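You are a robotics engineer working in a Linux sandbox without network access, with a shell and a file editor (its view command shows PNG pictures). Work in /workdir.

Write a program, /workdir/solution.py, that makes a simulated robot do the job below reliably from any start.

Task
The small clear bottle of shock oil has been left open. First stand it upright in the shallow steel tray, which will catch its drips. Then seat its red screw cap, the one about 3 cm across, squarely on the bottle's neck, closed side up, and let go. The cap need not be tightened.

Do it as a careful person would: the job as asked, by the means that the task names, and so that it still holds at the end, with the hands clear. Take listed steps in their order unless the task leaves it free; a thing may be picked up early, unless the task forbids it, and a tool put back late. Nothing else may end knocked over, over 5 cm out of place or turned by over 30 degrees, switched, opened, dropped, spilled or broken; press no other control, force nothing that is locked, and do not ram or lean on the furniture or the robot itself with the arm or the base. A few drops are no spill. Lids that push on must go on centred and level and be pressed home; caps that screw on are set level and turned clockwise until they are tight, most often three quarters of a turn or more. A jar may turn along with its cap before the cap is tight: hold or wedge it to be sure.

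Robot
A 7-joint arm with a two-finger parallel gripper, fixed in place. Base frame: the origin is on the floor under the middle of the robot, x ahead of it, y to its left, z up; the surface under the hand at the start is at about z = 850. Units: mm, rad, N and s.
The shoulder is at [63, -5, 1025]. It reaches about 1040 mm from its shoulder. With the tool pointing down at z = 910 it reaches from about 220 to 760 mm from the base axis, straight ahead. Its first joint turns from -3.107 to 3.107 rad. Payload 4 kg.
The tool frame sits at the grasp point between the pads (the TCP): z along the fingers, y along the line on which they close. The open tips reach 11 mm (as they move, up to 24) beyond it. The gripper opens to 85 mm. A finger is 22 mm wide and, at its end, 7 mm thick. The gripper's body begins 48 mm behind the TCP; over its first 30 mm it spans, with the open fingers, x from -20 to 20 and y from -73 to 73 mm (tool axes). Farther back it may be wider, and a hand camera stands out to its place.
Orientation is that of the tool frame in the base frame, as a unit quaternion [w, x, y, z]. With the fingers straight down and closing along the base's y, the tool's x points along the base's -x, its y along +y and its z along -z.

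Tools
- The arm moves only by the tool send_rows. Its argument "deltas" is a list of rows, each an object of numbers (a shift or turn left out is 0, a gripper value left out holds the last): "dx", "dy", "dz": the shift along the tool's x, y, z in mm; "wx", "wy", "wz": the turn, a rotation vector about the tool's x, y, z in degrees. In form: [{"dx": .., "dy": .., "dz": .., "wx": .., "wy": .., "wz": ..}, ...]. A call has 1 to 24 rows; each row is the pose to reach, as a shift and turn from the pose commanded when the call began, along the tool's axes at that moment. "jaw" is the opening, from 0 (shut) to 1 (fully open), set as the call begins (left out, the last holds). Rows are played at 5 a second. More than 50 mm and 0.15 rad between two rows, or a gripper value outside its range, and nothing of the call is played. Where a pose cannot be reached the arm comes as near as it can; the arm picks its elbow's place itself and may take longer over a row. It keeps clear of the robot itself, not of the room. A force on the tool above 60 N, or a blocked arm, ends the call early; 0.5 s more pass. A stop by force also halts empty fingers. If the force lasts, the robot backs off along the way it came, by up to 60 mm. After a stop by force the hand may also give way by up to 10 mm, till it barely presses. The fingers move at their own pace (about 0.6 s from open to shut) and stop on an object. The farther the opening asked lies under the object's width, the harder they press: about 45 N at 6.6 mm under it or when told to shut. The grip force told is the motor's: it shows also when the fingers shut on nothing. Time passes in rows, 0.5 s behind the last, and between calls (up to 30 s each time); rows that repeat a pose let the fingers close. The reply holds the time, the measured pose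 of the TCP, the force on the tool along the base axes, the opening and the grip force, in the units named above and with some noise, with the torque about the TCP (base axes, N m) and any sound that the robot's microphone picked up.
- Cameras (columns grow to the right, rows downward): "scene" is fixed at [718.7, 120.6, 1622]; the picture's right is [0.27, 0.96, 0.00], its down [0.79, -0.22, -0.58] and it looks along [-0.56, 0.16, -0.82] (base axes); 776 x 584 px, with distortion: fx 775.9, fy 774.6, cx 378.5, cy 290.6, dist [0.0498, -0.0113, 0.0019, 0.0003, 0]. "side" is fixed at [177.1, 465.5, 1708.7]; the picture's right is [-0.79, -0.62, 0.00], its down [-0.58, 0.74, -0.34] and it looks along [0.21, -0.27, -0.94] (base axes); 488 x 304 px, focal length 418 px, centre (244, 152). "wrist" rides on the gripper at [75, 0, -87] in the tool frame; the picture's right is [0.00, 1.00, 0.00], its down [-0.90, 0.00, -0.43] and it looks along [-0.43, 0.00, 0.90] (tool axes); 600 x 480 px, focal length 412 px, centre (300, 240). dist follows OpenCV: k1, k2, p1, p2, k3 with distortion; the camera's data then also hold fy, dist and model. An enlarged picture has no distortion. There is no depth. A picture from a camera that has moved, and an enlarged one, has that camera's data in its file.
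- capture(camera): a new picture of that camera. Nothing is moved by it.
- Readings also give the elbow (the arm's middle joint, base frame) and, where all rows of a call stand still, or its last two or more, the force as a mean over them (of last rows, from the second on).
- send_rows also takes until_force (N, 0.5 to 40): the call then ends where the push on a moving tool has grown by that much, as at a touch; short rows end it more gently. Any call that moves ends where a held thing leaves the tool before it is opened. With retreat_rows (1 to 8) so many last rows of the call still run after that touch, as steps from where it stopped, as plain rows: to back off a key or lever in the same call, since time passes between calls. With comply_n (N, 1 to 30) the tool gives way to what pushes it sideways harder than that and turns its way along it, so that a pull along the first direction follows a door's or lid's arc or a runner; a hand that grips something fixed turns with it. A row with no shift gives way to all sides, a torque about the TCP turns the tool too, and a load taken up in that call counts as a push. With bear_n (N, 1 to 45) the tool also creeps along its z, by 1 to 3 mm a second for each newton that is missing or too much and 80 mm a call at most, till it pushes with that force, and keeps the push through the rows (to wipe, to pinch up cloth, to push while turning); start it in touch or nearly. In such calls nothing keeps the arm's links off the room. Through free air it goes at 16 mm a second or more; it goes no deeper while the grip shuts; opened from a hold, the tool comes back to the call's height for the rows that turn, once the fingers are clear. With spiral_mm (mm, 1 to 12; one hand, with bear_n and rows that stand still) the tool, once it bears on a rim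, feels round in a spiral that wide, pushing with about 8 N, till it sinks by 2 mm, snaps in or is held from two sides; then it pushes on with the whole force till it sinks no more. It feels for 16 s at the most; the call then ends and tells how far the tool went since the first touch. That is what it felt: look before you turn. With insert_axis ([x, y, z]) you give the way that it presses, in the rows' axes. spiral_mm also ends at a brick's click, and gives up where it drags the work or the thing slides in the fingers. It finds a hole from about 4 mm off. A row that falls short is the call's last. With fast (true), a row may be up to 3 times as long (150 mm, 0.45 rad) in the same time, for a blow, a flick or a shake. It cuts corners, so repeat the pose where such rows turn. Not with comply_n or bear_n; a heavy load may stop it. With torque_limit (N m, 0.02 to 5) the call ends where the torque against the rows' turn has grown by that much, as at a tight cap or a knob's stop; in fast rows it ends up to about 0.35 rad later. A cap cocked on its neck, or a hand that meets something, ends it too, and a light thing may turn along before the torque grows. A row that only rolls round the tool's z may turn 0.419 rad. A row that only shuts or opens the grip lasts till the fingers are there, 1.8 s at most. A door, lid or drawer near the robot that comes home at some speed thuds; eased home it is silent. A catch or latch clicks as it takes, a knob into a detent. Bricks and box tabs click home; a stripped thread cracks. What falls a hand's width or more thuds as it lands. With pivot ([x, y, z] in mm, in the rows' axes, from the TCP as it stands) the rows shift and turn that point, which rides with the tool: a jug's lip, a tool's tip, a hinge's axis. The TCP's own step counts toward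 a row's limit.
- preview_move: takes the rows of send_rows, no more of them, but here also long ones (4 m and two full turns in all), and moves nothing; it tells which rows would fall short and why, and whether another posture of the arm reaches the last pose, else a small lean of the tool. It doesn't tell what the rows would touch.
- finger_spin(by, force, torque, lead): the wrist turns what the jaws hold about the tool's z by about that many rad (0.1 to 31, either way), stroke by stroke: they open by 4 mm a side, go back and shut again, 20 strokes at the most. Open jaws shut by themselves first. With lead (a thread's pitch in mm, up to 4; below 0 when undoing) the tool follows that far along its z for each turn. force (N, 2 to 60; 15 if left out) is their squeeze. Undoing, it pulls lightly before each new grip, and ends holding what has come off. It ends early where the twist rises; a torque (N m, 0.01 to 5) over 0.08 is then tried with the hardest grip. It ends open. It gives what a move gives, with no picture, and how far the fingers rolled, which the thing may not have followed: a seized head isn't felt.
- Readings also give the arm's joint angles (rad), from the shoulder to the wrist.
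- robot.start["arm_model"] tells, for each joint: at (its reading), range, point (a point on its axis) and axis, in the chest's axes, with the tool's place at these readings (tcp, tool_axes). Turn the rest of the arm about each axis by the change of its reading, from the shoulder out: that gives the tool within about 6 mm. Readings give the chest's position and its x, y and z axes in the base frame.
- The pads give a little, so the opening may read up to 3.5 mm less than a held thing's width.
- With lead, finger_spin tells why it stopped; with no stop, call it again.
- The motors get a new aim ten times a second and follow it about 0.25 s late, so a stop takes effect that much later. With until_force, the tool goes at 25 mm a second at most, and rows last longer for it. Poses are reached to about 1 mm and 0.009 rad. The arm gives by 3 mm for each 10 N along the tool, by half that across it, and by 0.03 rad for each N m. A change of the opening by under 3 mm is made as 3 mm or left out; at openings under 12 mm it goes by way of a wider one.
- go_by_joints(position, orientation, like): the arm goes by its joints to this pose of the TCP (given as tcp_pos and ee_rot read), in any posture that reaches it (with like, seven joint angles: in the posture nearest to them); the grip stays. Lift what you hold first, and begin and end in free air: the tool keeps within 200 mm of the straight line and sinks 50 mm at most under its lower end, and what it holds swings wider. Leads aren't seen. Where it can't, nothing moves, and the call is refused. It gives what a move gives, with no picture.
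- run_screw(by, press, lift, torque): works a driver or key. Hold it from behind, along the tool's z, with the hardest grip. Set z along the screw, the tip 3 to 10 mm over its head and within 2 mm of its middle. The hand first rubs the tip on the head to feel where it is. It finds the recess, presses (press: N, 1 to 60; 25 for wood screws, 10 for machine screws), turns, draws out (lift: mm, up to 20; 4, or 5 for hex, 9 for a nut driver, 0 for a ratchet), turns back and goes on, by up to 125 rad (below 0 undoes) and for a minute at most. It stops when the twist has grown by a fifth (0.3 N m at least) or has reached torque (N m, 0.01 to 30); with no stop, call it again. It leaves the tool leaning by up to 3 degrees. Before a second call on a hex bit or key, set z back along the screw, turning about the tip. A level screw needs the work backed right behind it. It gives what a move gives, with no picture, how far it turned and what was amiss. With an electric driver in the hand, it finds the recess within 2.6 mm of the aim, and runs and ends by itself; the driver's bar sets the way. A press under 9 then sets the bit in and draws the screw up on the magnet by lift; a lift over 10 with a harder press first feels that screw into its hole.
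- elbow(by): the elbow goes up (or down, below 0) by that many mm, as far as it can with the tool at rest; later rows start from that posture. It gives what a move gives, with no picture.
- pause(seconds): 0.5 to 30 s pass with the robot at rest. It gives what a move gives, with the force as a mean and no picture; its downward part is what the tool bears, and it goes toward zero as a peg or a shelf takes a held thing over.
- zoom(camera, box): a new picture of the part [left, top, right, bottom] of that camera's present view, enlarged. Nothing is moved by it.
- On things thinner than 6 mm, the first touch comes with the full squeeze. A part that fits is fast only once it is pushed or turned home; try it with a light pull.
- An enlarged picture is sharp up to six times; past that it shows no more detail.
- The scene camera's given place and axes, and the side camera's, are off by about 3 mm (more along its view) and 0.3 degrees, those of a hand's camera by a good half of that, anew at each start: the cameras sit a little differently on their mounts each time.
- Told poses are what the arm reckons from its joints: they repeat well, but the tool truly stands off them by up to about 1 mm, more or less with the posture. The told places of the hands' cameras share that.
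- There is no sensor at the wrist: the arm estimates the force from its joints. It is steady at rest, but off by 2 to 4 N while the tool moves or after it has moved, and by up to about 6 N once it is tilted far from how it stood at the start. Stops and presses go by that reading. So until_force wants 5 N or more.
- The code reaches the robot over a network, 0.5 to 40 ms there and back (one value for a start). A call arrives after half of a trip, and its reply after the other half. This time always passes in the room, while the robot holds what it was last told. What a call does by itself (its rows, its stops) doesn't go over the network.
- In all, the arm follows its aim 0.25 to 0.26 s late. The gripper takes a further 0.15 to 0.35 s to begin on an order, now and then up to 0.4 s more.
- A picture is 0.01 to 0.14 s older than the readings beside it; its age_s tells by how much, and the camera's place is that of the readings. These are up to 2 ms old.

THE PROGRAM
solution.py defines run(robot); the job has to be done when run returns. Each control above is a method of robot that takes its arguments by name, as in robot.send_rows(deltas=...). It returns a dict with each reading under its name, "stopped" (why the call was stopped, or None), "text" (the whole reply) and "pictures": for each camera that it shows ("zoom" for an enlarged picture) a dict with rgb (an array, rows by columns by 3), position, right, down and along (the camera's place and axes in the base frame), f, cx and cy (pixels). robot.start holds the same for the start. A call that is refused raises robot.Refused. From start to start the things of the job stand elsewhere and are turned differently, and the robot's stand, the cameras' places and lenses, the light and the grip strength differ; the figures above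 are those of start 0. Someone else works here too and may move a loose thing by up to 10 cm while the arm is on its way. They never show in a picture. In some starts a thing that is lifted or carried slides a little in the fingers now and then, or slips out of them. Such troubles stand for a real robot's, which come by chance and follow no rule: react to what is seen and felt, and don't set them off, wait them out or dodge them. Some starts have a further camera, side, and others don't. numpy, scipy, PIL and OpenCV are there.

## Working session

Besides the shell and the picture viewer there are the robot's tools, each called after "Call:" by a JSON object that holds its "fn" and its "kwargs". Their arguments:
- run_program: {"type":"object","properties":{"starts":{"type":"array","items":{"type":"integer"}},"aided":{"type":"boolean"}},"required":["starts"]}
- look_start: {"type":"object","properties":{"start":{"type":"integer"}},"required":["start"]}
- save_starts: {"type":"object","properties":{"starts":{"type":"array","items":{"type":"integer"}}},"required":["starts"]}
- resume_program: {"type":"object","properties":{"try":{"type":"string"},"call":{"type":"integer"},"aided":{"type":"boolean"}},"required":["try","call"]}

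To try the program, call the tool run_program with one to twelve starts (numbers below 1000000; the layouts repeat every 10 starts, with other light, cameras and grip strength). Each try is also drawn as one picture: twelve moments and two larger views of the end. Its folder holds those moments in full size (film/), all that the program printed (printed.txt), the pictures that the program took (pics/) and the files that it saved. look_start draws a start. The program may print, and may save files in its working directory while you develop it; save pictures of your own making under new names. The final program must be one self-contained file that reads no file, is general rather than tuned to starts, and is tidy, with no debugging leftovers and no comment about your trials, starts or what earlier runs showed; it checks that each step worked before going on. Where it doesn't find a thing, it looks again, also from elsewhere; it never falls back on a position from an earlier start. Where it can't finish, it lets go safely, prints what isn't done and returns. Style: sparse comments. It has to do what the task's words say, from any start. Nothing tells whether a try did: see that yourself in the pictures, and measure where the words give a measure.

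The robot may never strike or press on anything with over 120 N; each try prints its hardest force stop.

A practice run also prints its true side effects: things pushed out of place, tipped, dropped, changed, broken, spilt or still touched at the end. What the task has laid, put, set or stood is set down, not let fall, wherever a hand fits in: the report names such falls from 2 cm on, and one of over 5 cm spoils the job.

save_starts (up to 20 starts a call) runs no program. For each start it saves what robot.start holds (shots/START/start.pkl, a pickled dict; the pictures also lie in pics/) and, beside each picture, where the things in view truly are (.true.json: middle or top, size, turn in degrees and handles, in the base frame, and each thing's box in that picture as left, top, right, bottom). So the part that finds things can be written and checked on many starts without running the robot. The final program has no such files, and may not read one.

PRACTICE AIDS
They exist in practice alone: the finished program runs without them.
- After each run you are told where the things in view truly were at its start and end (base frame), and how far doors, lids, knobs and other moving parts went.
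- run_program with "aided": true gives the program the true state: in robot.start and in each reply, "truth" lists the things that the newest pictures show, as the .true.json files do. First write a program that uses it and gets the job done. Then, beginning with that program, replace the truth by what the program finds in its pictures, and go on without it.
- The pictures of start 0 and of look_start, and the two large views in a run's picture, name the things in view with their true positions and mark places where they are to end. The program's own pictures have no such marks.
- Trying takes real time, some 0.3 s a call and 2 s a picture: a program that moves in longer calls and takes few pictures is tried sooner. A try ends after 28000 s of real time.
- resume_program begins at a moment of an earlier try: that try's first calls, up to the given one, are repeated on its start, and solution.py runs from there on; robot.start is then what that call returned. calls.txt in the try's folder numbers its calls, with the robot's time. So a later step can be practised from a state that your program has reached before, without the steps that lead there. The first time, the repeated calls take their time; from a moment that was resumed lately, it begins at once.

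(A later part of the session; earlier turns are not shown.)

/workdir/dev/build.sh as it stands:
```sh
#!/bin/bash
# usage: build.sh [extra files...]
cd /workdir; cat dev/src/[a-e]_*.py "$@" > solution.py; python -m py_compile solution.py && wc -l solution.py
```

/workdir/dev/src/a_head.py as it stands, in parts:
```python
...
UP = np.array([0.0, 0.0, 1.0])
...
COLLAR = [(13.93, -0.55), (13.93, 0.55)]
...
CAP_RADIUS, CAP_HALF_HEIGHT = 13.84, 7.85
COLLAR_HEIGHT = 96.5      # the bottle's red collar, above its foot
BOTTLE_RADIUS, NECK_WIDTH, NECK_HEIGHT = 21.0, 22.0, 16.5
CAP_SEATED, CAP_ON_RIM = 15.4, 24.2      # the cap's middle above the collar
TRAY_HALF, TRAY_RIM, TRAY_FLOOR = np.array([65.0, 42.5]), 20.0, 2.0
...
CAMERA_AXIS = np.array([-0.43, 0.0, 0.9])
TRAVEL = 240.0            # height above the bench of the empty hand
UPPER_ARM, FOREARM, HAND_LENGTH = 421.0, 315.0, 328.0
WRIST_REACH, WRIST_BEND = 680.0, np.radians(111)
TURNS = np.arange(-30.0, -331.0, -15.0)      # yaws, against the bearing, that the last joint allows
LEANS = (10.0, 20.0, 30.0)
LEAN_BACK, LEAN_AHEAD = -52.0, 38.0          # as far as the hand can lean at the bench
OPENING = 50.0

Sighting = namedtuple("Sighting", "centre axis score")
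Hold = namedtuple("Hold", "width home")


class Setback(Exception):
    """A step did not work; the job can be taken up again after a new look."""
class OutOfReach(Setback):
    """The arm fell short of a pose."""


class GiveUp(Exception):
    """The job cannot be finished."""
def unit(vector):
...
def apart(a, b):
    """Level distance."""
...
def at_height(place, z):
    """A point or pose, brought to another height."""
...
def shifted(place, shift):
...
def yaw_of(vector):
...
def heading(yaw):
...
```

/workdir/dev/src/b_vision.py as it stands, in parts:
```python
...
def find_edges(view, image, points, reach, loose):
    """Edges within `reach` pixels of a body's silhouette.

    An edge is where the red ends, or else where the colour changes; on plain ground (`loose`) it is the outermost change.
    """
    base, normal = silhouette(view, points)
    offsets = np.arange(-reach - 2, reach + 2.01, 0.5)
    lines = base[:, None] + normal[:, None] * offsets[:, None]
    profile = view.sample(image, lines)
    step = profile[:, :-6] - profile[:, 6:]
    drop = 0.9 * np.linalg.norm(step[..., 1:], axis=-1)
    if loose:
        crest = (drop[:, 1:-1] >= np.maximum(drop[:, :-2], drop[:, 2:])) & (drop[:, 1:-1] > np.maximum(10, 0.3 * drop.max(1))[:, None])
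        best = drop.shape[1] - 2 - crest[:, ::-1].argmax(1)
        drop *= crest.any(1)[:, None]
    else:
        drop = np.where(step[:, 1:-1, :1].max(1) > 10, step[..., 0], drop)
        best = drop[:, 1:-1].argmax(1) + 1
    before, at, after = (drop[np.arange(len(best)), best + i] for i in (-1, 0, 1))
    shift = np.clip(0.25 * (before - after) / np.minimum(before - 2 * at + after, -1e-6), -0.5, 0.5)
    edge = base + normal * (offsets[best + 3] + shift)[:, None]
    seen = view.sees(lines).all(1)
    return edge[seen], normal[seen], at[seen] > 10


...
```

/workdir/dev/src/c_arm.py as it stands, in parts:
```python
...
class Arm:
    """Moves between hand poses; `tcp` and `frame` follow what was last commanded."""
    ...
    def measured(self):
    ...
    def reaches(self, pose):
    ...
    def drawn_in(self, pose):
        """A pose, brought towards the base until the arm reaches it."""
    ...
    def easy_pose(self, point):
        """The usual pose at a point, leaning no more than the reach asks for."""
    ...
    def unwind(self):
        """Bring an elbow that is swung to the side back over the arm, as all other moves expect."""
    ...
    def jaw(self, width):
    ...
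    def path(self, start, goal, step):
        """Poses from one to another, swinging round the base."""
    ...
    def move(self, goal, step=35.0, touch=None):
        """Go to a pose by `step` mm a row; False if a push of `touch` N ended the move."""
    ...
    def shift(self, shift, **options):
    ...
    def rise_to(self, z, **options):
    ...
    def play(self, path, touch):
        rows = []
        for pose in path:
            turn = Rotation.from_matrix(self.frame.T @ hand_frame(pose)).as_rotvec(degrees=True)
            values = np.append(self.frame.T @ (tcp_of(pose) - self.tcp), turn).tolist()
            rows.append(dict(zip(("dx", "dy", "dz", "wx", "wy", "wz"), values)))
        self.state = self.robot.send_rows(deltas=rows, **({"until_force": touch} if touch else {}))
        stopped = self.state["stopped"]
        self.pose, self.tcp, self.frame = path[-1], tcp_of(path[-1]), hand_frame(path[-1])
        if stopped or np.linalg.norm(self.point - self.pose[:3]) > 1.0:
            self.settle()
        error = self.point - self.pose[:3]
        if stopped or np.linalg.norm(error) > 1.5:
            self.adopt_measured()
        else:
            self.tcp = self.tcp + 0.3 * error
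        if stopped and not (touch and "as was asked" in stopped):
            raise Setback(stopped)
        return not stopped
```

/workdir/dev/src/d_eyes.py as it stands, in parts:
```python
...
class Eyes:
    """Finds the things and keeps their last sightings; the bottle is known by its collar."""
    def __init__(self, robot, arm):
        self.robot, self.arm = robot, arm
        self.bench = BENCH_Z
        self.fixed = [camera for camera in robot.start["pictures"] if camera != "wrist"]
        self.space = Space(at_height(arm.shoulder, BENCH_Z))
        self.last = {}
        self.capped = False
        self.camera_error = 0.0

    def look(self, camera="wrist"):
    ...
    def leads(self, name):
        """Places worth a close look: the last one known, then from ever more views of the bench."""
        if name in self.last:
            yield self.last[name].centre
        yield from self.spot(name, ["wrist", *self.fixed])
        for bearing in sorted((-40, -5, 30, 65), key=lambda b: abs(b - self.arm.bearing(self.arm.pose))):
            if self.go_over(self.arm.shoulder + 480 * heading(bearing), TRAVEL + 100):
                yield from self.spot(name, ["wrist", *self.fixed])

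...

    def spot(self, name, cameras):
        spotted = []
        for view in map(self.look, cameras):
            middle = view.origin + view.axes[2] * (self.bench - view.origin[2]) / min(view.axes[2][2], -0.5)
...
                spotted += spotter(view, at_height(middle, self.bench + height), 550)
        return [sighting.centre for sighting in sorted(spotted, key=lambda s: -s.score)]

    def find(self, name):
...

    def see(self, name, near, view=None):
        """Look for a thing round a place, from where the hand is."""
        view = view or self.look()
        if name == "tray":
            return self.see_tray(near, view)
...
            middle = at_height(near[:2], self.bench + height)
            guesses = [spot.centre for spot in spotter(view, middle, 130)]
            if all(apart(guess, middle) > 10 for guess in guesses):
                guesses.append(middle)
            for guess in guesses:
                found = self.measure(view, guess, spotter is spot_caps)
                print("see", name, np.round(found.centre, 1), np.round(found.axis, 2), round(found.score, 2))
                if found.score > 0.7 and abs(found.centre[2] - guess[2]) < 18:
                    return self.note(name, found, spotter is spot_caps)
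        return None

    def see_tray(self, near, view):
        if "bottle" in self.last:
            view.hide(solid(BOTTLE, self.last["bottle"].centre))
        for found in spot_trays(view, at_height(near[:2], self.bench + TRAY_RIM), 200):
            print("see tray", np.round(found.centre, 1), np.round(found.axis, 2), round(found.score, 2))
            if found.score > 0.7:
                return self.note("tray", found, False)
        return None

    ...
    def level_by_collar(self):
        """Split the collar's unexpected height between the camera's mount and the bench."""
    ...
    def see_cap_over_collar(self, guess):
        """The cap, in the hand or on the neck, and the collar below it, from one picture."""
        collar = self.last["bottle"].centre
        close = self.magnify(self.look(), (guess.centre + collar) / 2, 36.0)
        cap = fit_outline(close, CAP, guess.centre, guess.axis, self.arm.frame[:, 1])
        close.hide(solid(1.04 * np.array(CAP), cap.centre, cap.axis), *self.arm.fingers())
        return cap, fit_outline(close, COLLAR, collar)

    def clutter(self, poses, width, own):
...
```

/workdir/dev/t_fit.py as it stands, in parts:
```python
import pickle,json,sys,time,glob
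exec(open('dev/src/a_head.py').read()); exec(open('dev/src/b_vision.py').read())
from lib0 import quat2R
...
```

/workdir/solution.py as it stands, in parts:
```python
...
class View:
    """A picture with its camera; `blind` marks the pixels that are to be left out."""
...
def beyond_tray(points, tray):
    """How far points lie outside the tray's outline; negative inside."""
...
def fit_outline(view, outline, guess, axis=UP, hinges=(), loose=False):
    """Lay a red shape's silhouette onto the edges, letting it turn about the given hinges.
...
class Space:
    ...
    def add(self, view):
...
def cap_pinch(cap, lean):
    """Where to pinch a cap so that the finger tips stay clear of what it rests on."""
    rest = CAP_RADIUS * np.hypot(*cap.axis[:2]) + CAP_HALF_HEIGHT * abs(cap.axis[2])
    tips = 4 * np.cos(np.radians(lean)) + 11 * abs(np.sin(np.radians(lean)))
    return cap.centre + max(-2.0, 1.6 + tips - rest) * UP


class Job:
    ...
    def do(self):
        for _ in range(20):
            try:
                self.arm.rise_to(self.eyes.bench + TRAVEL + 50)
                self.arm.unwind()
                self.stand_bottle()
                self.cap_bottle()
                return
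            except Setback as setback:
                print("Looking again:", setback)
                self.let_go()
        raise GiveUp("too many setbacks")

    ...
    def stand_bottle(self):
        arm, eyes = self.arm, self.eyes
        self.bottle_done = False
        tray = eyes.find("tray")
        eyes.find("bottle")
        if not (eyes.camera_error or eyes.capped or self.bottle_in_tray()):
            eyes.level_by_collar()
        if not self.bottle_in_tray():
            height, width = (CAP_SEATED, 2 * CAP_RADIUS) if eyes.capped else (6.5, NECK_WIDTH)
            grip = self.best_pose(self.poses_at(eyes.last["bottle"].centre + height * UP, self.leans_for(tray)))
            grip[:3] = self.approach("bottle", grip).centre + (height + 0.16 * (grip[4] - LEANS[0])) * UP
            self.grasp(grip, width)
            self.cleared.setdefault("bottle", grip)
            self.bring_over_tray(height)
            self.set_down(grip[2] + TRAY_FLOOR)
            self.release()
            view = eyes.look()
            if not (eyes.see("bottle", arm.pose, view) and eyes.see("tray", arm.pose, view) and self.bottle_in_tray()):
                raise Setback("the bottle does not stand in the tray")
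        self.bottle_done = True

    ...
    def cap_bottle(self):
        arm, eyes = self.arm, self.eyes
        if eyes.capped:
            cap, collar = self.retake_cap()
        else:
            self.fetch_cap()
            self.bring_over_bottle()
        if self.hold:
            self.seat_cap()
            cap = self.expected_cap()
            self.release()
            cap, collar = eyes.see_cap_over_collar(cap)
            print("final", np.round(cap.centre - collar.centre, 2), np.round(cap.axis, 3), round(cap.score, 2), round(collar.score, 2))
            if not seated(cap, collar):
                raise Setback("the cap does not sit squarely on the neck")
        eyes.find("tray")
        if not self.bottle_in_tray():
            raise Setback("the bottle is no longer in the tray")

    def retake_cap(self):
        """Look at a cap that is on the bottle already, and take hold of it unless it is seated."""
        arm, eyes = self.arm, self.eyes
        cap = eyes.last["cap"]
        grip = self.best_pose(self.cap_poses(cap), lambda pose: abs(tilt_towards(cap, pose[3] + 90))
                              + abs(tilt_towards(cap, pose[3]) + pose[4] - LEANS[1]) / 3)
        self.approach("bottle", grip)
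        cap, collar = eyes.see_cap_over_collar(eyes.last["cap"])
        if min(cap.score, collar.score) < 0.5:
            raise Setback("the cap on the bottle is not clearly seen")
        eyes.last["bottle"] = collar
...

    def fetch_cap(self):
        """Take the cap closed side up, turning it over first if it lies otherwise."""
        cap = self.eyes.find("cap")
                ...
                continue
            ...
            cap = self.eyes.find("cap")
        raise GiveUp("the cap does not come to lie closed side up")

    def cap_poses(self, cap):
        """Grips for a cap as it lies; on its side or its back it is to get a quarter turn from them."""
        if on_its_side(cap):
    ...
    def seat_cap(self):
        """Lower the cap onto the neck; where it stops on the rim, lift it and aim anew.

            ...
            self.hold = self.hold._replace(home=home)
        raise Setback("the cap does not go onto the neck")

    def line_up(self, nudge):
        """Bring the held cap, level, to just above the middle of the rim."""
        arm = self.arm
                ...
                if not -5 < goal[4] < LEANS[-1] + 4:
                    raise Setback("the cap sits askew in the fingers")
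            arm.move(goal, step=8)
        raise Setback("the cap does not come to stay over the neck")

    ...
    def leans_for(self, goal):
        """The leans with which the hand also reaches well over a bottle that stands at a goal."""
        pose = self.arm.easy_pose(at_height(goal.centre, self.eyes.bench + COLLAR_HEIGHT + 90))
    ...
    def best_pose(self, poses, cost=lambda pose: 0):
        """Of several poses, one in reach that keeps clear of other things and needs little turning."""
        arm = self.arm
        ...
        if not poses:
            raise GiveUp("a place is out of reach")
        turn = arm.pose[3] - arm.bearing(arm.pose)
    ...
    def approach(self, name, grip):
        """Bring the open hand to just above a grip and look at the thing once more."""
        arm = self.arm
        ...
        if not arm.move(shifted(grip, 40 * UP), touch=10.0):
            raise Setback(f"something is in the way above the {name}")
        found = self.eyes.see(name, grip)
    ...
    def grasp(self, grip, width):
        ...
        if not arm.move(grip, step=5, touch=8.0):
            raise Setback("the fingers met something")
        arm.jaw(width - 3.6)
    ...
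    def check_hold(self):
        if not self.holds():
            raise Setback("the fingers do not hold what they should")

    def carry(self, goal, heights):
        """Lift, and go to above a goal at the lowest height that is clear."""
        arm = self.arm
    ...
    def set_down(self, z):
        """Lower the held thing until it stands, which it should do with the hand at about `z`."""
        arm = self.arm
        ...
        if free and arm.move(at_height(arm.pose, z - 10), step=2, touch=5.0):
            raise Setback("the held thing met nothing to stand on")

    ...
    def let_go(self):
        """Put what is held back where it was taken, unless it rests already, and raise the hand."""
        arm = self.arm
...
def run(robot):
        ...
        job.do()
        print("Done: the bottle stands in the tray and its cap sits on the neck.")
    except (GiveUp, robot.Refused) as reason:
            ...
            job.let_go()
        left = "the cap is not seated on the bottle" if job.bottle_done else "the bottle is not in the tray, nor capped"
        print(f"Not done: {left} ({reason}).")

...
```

```bash
cd /workdir; cp -r dev/src dev/src_v2; cat > dev/src/e_job.py <<'E'


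# ---------------------------------------------------------------- the job

def seated(cap, collar):
    rise = cap.centre[2] - collar.centre[2]
    return caught(cap, collar) and abs(rise - CAP_SEATED) < 3 and cap.axis[2] > np.cos(np.radians(6))


def caught(cap, collar):
    """Whether the cap is down over the neck, where it holds on to the bottle and must not be lifted."""
    return cap.centre[2] - collar.centre[2] < CAP_ON_RIM - 2 and apart(cap.centre, collar.centre) < 2.5


def tilt_towards(cap, yaw):
    return np.degrees(np.arcsin(np.clip(cap.axis @ heading(yaw), -1, 1)))


def on_its_side(cap):
    return abs(cap.axis[2]) < 0.7


def cap_pinch(cap, lean):
    """Where to pinch a cap so that the finger tips stay clear of what it rests on."""
    rest = CAP_RADIUS * np.hypot(*cap.axis[:2]) + CAP_HALF_HEIGHT * abs(cap.axis[2])
    tips = 4 * np.cos(np.radians(lean)) + 11 * abs(np.sin(np.radians(lean)))
    return cap.centre + max(-2.0, 1.6 + tips - rest) * UP


class Job:
    def __init__(self, robot):
        self.robot = robot
        self.arm = Arm(robot)
        self.eyes = Eyes(robot, self.arm)
        self.held_width = None
        self.home = None          # where the held thing can be put back; None while it rests on something
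        self.first_grips = {}
        self.cap_in_hand = None
        self.bottle_done = False

    def do(self):
        for _ in range(20):
            try:
                self.arm.rise_to(self.eyes.bench + TRAVEL + 50)
                self.arm.unwind()
                self.stand_bottle()
                self.cap_bottle()
                return
            except (Setback, self.robot.Refused) as setback:
                print("Looking again:", setback)
                self.let_go()
        raise GiveUp("too many setbacks")

    # The bottle

    def stand_bottle(self):
        arm, eyes = self.arm, self.eyes
        self.bottle_done = False
        tray = eyes.find("tray")
        eyes.find("bottle")
        if not self.bottle_in_tray():
            if not self.first_grips:
                eyes.level_by_collar()
            height, width = (CAP_SEATED, 2 * CAP_RADIUS) if eyes.capped else (NECK_PINCH, NECK_WIDTH)
            grip = self.best_pose(self.poses_at(eyes.last["bottle"].centre + height * UP, self.leans_for(tray)))
            grip[:3] = self.approach("bottle", grip).centre + (height + 0.16 * (grip[4] - LEANS[0])) * UP
            self.grasp("bottle", grip, width)
            self.bring_over_tray(height)
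            self.set_down(grip[2] + TRAY_FLOOR)
            self.release()
            if not (eyes.see("bottle", arm.pose) and eyes.see("tray", arm.pose) and self.bottle_in_tray()):
                raise Setback("the bottle does not stand in the tray")
        self.bottle_done = True

    def bring_over_tray(self, above_collar):
        arm, eyes = self.arm, self.eyes
        goal = self.best_pose(self.poses_at(at_height(eyes.last["tray"].centre, arm.pose[2]), [arm.pose[4]]))
        self.carry(goal, [arm.pose[2] + OVER_RIM])
        for _ in range(4):
            eyes.last["bottle"] = Sighting(arm.point - above_collar * UP, UP, 0.0)
            tray = eyes.see("tray", arm.pose)
            if tray is None:
                break
            if apart(tray.centre, arm.pose) < 10:
                return
            arm.move(np.array([*tray.centre[:2], *arm.pose[2:]]), step=20)
        raise Setback("the tray is not under the bottle")

    def bottle_in_tray(self):
        return beyond_tray(self.eyes.last["bottle"].centre, self.eyes.last["tray"]) < -BOTTLE_RADIUS - 3

    # The cap

    def cap_bottle(self):
        eyes = self.eyes
        if eyes.capped:
            self.retake_cap()
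        else:
            self.fetch_cap()
            self.bring_over_bottle()
        if self.held_width:
            cap = self.seat_cap()
            self.release()
            if not seated(*eyes.see_cap_over_collar(cap)):
                raise Setback("the cap does not sit squarely on the neck")
        eyes.find("tray")
        if not self.bottle_in_tray():
            raise Setback("the bottle is no longer in the tray")

    def fetch_cap(self):
        """Take the cap closed side up, turning it over first if it lies otherwise."""
        cap = self.eyes.find("cap")
        for _ in range(8):
            if on_its_side(cap):
                # Only a hand that leans ahead shows clearly which end is the open one.
                cap = self.approach("cap", self.best_pose(self.poses_along(cap, LEANS, LEANS)))
            grip = self.best_pose(self.cap_grips(cap))
            planned, cap = cap, self.approach("cap", grip)
            agreement = planned.axis @ cap.axis
            if abs(agreement) < 0.9:
                continue
            if on_its_side(cap):
                cap = cap._replace(axis=np.sign(agreement) * cap.axis)
            self.grasp_cap(cap, grip)
            if cap.axis[2] > 0.7:
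                return
            self.turn_cap_over()
            cap = self.eyes.find("cap")
        raise GiveUp("the cap does not come to lie closed side up")

    def retake_cap(self):
        """Look at a cap that is on the bottle already, and take hold of it unless it is seated."""
        eyes, cap = self.eyes, self.eyes.last["cap"]

        def skew(pose):
            return abs(tilt_towards(cap, pose[3] + 90)) + abs(tilt_towards(cap, pose[3]) + pose[4] - LEANS[1]) / 3

        grip = self.best_pose(self.cap_grips(cap), skew)
        self.approach("bottle", grip)
        cap, collar = eyes.see_cap_over_collar(eyes.last["cap"])
        if not seated(cap, collar):
            self.grasp_cap(cap, grip)
            if not caught(cap, collar):
                self.home = self.first_grips["cap"]
                self.arm.shift(18 * UP, step=4)

    def cap_grips(self, cap):
        """Grips for a cap as it lies; on its side or its back it is to get a quarter turn from them."""
        if on_its_side(cap):
            return self.poses_along(cap, LEANS, np.negative(LEANS))
        return self.poses_at(cap.centre, self.leans_for(self.eyes.last["bottle"]) if cap.axis[2] > 0 else LEANS[-1:])

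    def grasp_cap(self, cap, grip):
        grip[:3] = cap_pinch(cap, grip[4])
        if on_its_side(cap):
            grip[3] += (yaw_of(cap.axis) - grip[3] + 90) % 180 - 90
        self.grasp("cap", grip, 2 * CAP_RADIUS)
        self.note_cap_in_hand(cap)

    def turn_cap_over(self):
        """Set the held cap down on a free place, its closed side turned upward as far as the hand leans."""
        arm, eyes, tray = self.arm, self.eyes, self.eyes.last["tray"]
        lean = LEAN_AHEAD if self.expected_cap().axis @ heading(arm.pose[3]) > 0.7 else LEAN_BACK
        places = [at_height(grip[:2], eyes.bench + CAP_RADIUS) for grip in self.first_grips.values()]
        places = [place for place in places if beyond_tray(place, tray) > 30] or places
        outward = [pose for place in places for pose in self.poses_at(place, [lean])
                   if np.sign(lean) * np.cos(np.radians(pose[3] - arm.bearing(pose))) > 0.45]
        goal = self.best_pose(outward, lambda p: apart(p, arm.shoulder) / 15 - min(beyond_tray(p, tray), 120) / 8)
        self.carry(goal, eyes.bench + np.array([36, 55, 90, 150]))
        self.set_down(goal[2])
        eyes.last["cap"] = self.expected_cap()
        arm.jaw(arm.width + 5)
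        self.release()

    def bring_over_bottle(self):
        arm, eyes = self.arm, self.eyes
        grip, collar = arm.pose, eyes.last["bottle"].centre
        above = self.best_pose(self.poses_at(collar + (CAP_ON_RIM + 15) * UP, [grip[4]]))
        way = at_height(collar - grip[:3], 0)
        if np.linalg.norm(way) > 115:
            self.carry(shifted(above, -115 * unit(way)), grip[2] + np.array([17, 32, 70, 130]))
        self.lift_to(above[2], step=25)
        arm.move(above, step=20)
        self.check_hold()
        if not eyes.see("bottle", collar) or apart(eyes.last["bottle"].centre, collar) > 8:
            raise Setback("the bottle is not under the cap")

    def seat_cap(self):
        """Lower the cap onto the neck; where it stops on the rim, lift it and aim anew."""
        arm = self.arm
        for along, across in [(0, 0)] * 3 + [(0.5, 0), (-0.5, 0), (0, 0.4), (0, -0.4), (1, 0), (-1, 0), (0, 0)]:
            cap, collar = self.line_up(along * heading(arm.pose[3]) + across * heading(arm.pose[3] + 90))
            above, home, self.home = arm.pose, self.home, None
            arm.shift((collar.centre[2] + CAP_SEATED - 6 - cap.centre[2]) * UP, step=1.5, touch=5.0)
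            cap, collar = self.see_held_cap()
            if caught(cap, collar):
                return cap
            self.home = home
            arm.move(above, step=3)
        raise Setback("the cap does not go onto the neck")

    def line_up(self, nudge):
        """Bring the held cap, level, to just above the middle of the rim."""
        arm = self.arm
        for tolerance in (0.4, 0.45, 0.5, 0.55, 0.6, 0.7, 0.8, 1.0, 1.3):
            cap, collar = self.see_held_cap()
            miss = collar.centre + (CAP_ON_RIM + 2) * UP + nudge - cap.centre
            off, tilt = np.linalg.norm(miss[:2]), tilt_towards(cap, arm.pose[3])
            level = abs(tilt) < 2.5
            if caught(cap, collar) or (level and off < tolerance and abs(miss[2]) < 1.5):
                return cap, collar
            goal = shifted(arm.pose, miss if off > 1.2 else miss * [0.6, 0.6, 1.0])
            if off > 3 or not level:
                goal[2] = max(goal[2] + 3, arm.pose[2])
            if not level:
                goal[4] += tilt
                if not -5 < goal[4] < LEANS[-1] + 4:
                    raise Setback("the cap sits askew in the fingers")
            arm.move(goal, step=8)
        raise Setback("the cap does not come to stay over the neck")

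    def note_cap_in_hand(self, cap):
        tcp, frame = self.arm.measured()
        between_pads = np.array([1.0, 0.0, 1.0])
        self.cap_in_hand = frame.T @ (cap.centre - tcp) * between_pads, unit(frame.T @ cap.axis * between_pads)

    def expected_cap(self):
        tcp, frame = self.arm.measured()
        return Sighting(tcp + frame @ self.cap_in_hand[0], frame @ self.cap_in_hand[1], 0.0)

    def see_held_cap(self):
        self.check_hold()
        cap, collar = self.eyes.see_cap_over_collar(self.expected_cap())
        self.note_cap_in_hand(cap)
        return cap, collar

    # Choosing poses

    def leans_for(self, goal):
        """The leans with which the hand also reaches well over a bottle that stands at a goal."""
        pose = self.arm.easy_pose(at_height(goal.centre, self.eyes.bench + COLLAR_HEIGHT + 90))
        return [lean for lean in LEANS if lean >= (LEANS[-1] if pose is None else pose[4])]

    def poses_at(self, point, leans):
        return [np.array([*point, self.arm.bearing(point) + turn, lean]) for turn in TURNS for lean in leans]

    def poses_along(self, cap, leans_at_closed_end, leans_at_open_end):
        bearing = self.arm.bearing(cap.centre)
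        turns = (yaw_of(cap.axis) - bearing + np.array([180, 0])) % 360 - 360
        return [np.array([*cap.centre, bearing + turn, lean])
                for turn, leans in zip(turns, (leans_at_closed_end, leans_at_open_end))
                for lean in leans if -345 < turn < -15]

    def best_pose(self, poses, cost=lambda pose: 0):
        """Of several poses, one in reach that keeps clear of other things and needs little turning."""
        arm = self.arm
        poses = [pose for pose in poses if arm.reaches(shifted(pose, HOVER * UP))]
        if not poses:
            raise (Setback if self.held_width else GiveUp)("a place is out of reach")
        turn = arm.pose[3] - arm.bearing(arm.pose)
        effort = [abs(p[3] - arm.bearing(p) - turn) / 30 + abs(abs(p[4]) - LEANS[0]) / 5 + cost(p) for p in poses]
        clutter = self.eyes.clutter(poses, OPENING, arm.pose if self.held_width else poses[0])
        return poses[np.argmin(clutter + effort)]

    # Taking, carrying and setting down

    def approach(self, name, grip):
        """Bring the open hand to just above a grip and look at the thing once more."""
        arm = self.arm
        arm.rise_to(self.eyes.bench + TRAVEL)
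        arm.jaw(OPENING)
        arm.move(arm.drawn_in(at_height(grip, arm.pose[2])))
        if not arm.move(shifted(grip, HOVER * UP), touch=10.0):
            raise Setback(f"something is in the way above the {name}")
        found = self.eyes.see(name, grip)
        if found is None or apart(found.centre, grip) > 12:
            raise Setback(f"the {name} is not where it was seen")
        return found

    def grasp(self, name, grip, width):
        arm = self.arm
        arm.move(at_height(grip, arm.pose[2]))
        self.held_width, self.home = width, None
        if not arm.move(grip, step=5, touch=8.0):
            raise Setback("the fingers met something")
        arm.jaw(width - SQUEEZE)
        self.check_hold()
        self.first_grips.setdefault(name, grip)

    def holds(self):
        return self.held_width is not None and abs(self.arm.width - self.held_width) < 2.2

    def check_hold(self):
        if not self.holds():
            raise Setback("the fingers do not hold what they should")

    def lift_to(self, z, step):
        if self.home is None:
            self.home = self.arm.pose
        self.arm.rise_to(z, step=step)

    def carry(self, goal, heights):
        """Lift, and go to above a goal at the lowest height that is clear."""
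        arm = self.arm
        paths = [arm.path(at_height(arm.pose, z), at_height(goal, z), 15) for z in heights]
        clutter = [self.eyes.clutter(path, arm.width, arm.pose).max() for path in paths]
        z = heights[np.argmin(clutter + 4 * np.arange(len(paths)))]
        self.lift_to(z, step=12)
        arm.move(arm.drawn_in(at_height(goal, z)), step=20)
        self.check_hold()

    def set_down(self, z):
        """Lower the held thing until it stands, which it should do with the hand at about `z`."""
        arm = self.arm
        free = arm.move(at_height(arm.pose, z + 12), step=5, touch=5.0)
        if free and arm.move(at_height(arm.pose, z - 10), step=2, touch=5.0):
            raise Setback("the held thing met nothing to stand on")

    def release(self):
        self.arm.jaw(OPENING)
        self.held_width = self.home = None
        self.arm.rise_to(self.arm.pose[2] + HOVER, step=10)

    def let_go(self):
        """Put what is held back where it was taken, unless it rests already, and raise the hand."""
        arm, home = self.arm, self.home
        if self.holds() and home is not None:
            with suppress(Setback, self.robot.Refused):
                arm.rise_to(max(arm.pose[2] + 10, home[2] + OVER_RIM), step=10)
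                arm.move(arm.drawn_in(at_height(home, arm.pose[2])), step=20)
                arm.move(shifted(home, 30 * UP), step=15)
                self.set_down(home[2])
                self.home = None
        with suppress(Setback, self.robot.Refused):
            if self.holds() and self.home is not None:
                arm.move(at_height(arm.pose, self.eyes.bench), step=3, touch=5.0)
        with suppress(Setback, self.robot.Refused):
            if self.held_width:
                self.release()
            arm.rise_to(self.eyes.bench + TRAVEL)


def run(robot):
    job = Job(robot)
    try:
        job.do()
        print("Done: the bottle stands in the tray and its cap sits on the neck.")
    except GiveUp as reason:
        job.let_go()
        left = "the cap is not seated on the bottle" if job.bottle_done else "the bottle is not in the tray, nor capped"
        print(f"Not done: {left} ({reason}).")
E
python - <<'E'
def sub(f,a,b,n=1):
    s=open(f).read(); assert s.count(a)==n,(f,a,s.count(a)); open(f,'w').write(s.replace(a,b))
f='dev/src/a_head.py'
sub(f,'''Hold = namedtuple("Hold", "width home")
''','')
sub(f,'''OPENING = 50.0
''','''OPENING, SQUEEZE = 50.0, 3.6
''')
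sub(f,'''BOTTLE_RADIUS, NECK_WIDTH, NECK_HEIGHT = 21.0, 22.0, 16.5
''','''BOTTLE_RADIUS, NECK_WIDTH = 21.0, 22.0
NECK_HEIGHT, NECK_PINCH = 16.5, 6.5      # above the collar
''')
sub(f,'''TRAVEL = 240.0            # height above the bench of the empty hand
''','''TRAVEL = 240.0            # height above the bench of the empty hand
HOVER, OVER_RIM = 41.0, TRAY_RIM + 15
''')
f='dev/src/d_eyes.py'
sub(f,'''                print("see", name, np.round(found.centre, 1), np.round(found.axis, 2), round(found.score, 2))
''','')
sub(f,'''            print("see tray", np.round(found.centre, 1), np.round(found.axis, 2), round(found.score, 2))
''','')
sub(f,'''    def see(self, name, near, view=None):
        """Look for a thing round a place, from where the hand is."""
        view = view or self.look()
''','''    def see(self, name, near):
        """Look for a thing round a place, from where the hand is."""
        view = self.look()
''')
sub(f,'''        return cap, fit_outline(close, COLLAR, collar)
''','''        collar = fit_outline(close, COLLAR, collar)
        if min(cap.score, collar.score) < 0.5:
            raise Setback("the cap or the neck is not where it should be")
        self.last["bottle"] = collar
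        return cap, collar
''')
sub(f,'''        self.fixed = [camera for camera in robot.start["pictures"] if camera != "wrist"]
''','''        self.cameras = list(robot.start["pictures"])
        self.first_views = [View(picture) for picture in robot.start["pictures"].values()]
''')
sub(f,'''        yield from self.spot(name, ["wrist", *self.fixed])
        for bearing''','''        yield from self.spot(name, [*map(self.look, self.cameras), *self.first_views])
        for bearing''')
sub(f,'''                yield from self.spot(name, ["wrist", *self.fixed])
''','''                yield from self.spot(name, map(self.look, self.cameras))
''')
sub(f,'''    def spot(self, name, cameras):
        spotted = []
        for view in map(self.look, cameras):
''','''    def spot(self, name, views):
        spotted = []
        for view in views:
''')
sub('dev/src/c_arm.py','''        return not stopped

''','''        return not stopped
''')
E
cat > dev/trace.py <<'E'


_NOTES = []
def _note(*a):
    _NOTES.append(" ".join(map(str, a)))
    open("notes.txt", "w").write("\n".join(_NOTES))
np.set_printoptions(suppress=True)
def _fmt(x):
    if isinstance(x, Sighting): return f"{np.round(x.centre, 1)} {np.round(x.axis, 2)} {x.score:.2f}"
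    if isinstance(x, tuple): return f"{np.round(x[0].centre - x[1].centre, 2)} {np.round(x[0].axis, 3)} {x[0].score:.2f} {x[1].score:.2f}"
    return None if x is None else np.round(x)
def _wrap(cls, name):
    f = getattr(cls, name)
    def g(self, *a, **k):
        r = f(self, *a, **k); _note(name, _fmt(r)); return r
    setattr(cls, name, g)
for _c, _n in ((Eyes, "measure"), (Eyes, "see_tray"), (Eyes, "see_cap_over_collar"), (Job, "best_pose")):
    _wrap(_c, _n)
_print = print
def print(*a):
    _note(*a); _print(*a)
E
dev/build.sh; python -m pyflakes solution.py 2>&1 | head; awk 'length>120{print FILENAME": "FNR": "length}' dev/src/*.py; grep -n "print" solution.py; cat dev/src/d_eyes.py | sed -n 30,125p
```

```text
1039 solution.py
python3.13: No module named pyflakes
dev/src/b_vision.py: 191: 122
dev/src/b_vision.py: 200: 135
738:                print("Looking again:", setback)
1035:        print("Done: the bottle stands in the tray and its cap sits on the neck.")
1039:        print(f"Not done: {left} ({reason}).")
class Eyes:
    """Finds the things and keeps their last sightings; the bottle is known by its collar."""

    def __init__(self, robot, arm):
        self.robot, self.arm = robot, arm
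        self.bench = BENCH_Z
        self.cameras = list(robot.start["pictures"])
        self.first_views = [View(picture) for picture in robot.start["pictures"].values()]
        self.space = Space(at_height(arm.shoulder, BENCH_Z))
        self.last = {}
        self.capped = False
        self.camera_error = 0.0

    def look(self, camera="wrist"):
        view = View(self.robot.capture(camera=camera)["pictures"][camera])
        if camera == "wrist":
            view.back_off(self.camera_error).hide(*self.arm.fingers())
        self.space.add(view)
        return view

    def magnify(self, view, place, half=30.0):
        size = np.clip(half * view.scale(place), 40, 200) * np.array([1.25, 1.0])
        middle = np.clip(view.project(place), size, view.size - size)
        box = [int(side) for side in (*(middle - size), *(middle + size))]
        close = View(self.robot.zoom(camera="wrist", box=box)["pictures"]["zoom"])
        return close.back_off(self.camera_error)

    def go_over(self, place, height=TRAVEL):
        """Bring the hand camera as nearly over a place as the arm reaches; False if that is too far off."""
        arm = self.arm
        bearing = arm.bearing(place)
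        for short in range(50, 300, 20):
            pose = arm.easy_pose(at_height(place[:3] - short * heading(bearing + TURNS[0]), self.bench + height))
            if pose is not None and abs(bearing) < 100:
                with suppress(OutOfReach):
                    arm.rise_to(self.bench + TRAVEL)
                    arm.move(pose)
                return True
        return False

    def leads(self, name):
        """Places worth a close look: the last one known, then from ever more views of the bench."""
        if name in self.last:
            yield self.last[name].centre
        yield from self.spot(name, [*map(self.look, self.cameras), *self.first_views])
        for bearing in sorted((-40, -5, 30, 65), key=lambda b: abs(b - self.arm.bearing(self.arm.pose))):
            if self.go_over(self.arm.shoulder + 480 * heading(bearing), TRAVEL + 100):
                yield from self.spot(name, map(self.look, self.cameras))

    def spotters(self, name):
        """What to look for, and how high above the bench."""
        bottle = [(spot_collars, COLLAR_HEIGHT)]
        if "cap" in self.last and self.arm.width > OPENING - 10:
            bottle.insert(0, (spot_caps, COLLAR_HEIGHT + (CAP_SEATED + CAP_ON_RIM) / 2))
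        return {"tray": [(spot_trays, TRAY_RIM)], "bottle": bottle, "cap": [(spot_caps, CAP_HALF_HEIGHT)]}[name]

    def spot(self, name, views):
        spotted = []
        for view in views:
            middle = view.origin + view.axes[2] * (self.bench - view.origin[2]) / min(view.axes[2][2], -0.5)
            for spotter, height in self.spotters(name):
                spotted += spotter(view, at_height(middle, self.bench + height), 550)
        return [sighting.centre for sighting in sorted(spotted, key=lambda s: -s.score)]

    def find(self, name):
        tried = []
        for place in self.leads(name):
            if all(apart(place, other) > 60 for other in tried) and self.go_over(place):
                tried.append(place)
                if self.see(name, place):
                    return self.last[name]
        raise GiveUp(f"the {name} is not to be found")

    def see(self, name, near):
        """Look for a thing round a place, from where the hand is."""
        view = self.look()
        if name == "tray":
            return self.see_tray(near, view)
        for spotter, height in self.spotters(name):
            middle = at_height(near[:2], self.bench + height)
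            guesses = [spot.centre for spot in spotter(view, middle, 130)]
            if all(apart(guess, middle) > 10 for guess in guesses):
                guesses.append(middle)
            for guess in guesses:
                found = self.measure(view, guess, spotter is spot_caps)
                if found.score > 0.7 and abs(found.centre[2] - guess[2]) < 18:
                    return self.note(name, found, spotter is spot_caps)
        return None

    def see_tray(self, near, view):
        if "bottle" in self.last:
            view.hide(solid(BOTTLE, self.last["bottle"].centre))
        for found in spot_trays(view, at_height(near[:2], self.bench + TRAY_RIM), 200):
            if found.score > 0.7:
                return self.note("tray", found, False)
        return None
```

```bash
cd /workdir; python - <<'E'
def sub(f,a,b,n=1):
    s=open(f).read(); assert s.count(a)==n,(f,a,s.count(a)); open(f,'w').write(s.replace(a,b))
f='dev/src/b_vision.py'
sub(f,'''    An edge is where the red ends, or else where the colour changes; on plain ground (`loose`) it is the outermost change.
''','''    An edge is where the red ends, or else where the colour changes.
    On plain ground (`loose`) it is the outermost change of colour.
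''')
sub(f,'''        crest = (drop[:, 1:-1] >= np.maximum(drop[:, :-2], drop[:, 2:])) & (drop[:, 1:-1] > np.maximum(10, 0.3 * drop.max(1))[:, None])
''','''        crest = drop[:, 1:-1] >= np.maximum(drop[:, :-2], drop[:, 2:])
        crest &= drop[:, 1:-1] > np.maximum(10, 0.3 * drop.max(1))[:, None]
''')
f='dev/src/e_job.py'
sub(f,'''            raise (Setback if self.held_width else GiveUp)("a place is out of reach")
''','''            raise OutOfReach("a place is out of reach")
''')
sub(f,'''        left = "the cap is not seated on the bottle" if job.bottle_done else "the bottle is not in the tray, nor capped"
        print(f"Not done: {left} ({reason}).")
''','''        left = "seating the cap" if job.bottle_done else "standing the bottle in the tray and seating the cap"
        print(f"Not done: {left} ({reason}).")
''')
sub('dev/src/a_head.py','"""The arm fell short of a pose."""','"""The arm cannot take a pose."""')
E
dev/build.sh; python - <<'E'
import ast,re,collections
s=open('/workdir/solution.py').read(); t=ast.parse(s)
names=set()
for n in ast.walk(t):
    if isinstance(n,(ast.FunctionDef,ast.ClassDef)): names.add(n.name)
    if isinstance(n,ast.Name) and isinstance(n.ctx,ast.Store): names.add(n.id)
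    if isinstance(n,ast.Attribute) and isinstance(n.ctx,ast.Store): names.add(n.attr)
    if isinstance(n,ast.alias): names.add(n.asname or n.name)
print([n for n in names if len(re.findall(r'\b'+n+r'\b',s))<2])
for f in ast.walk(t):
    if isinstance(f,ast.FunctionDef):
        st={n.id for n in ast.walk(f) if isinstance(n,ast.Name) and isinstance(n.ctx,ast.Store)}|{a.arg for a in f.args.args}
        ld={n.id for n in ast.walk(f) if isinstance(n,ast.Name) and isinstance(n.ctx,ast.Load)}
        if st-ld-{'_','self'}: print(f.name,st-ld)
print(max(map(len,s.split('\n'))))
E
dev/build.sh dev/trace.py dev/logger.py
```

```text
1041 solution.py
['run']
118
1092 solution.py
```

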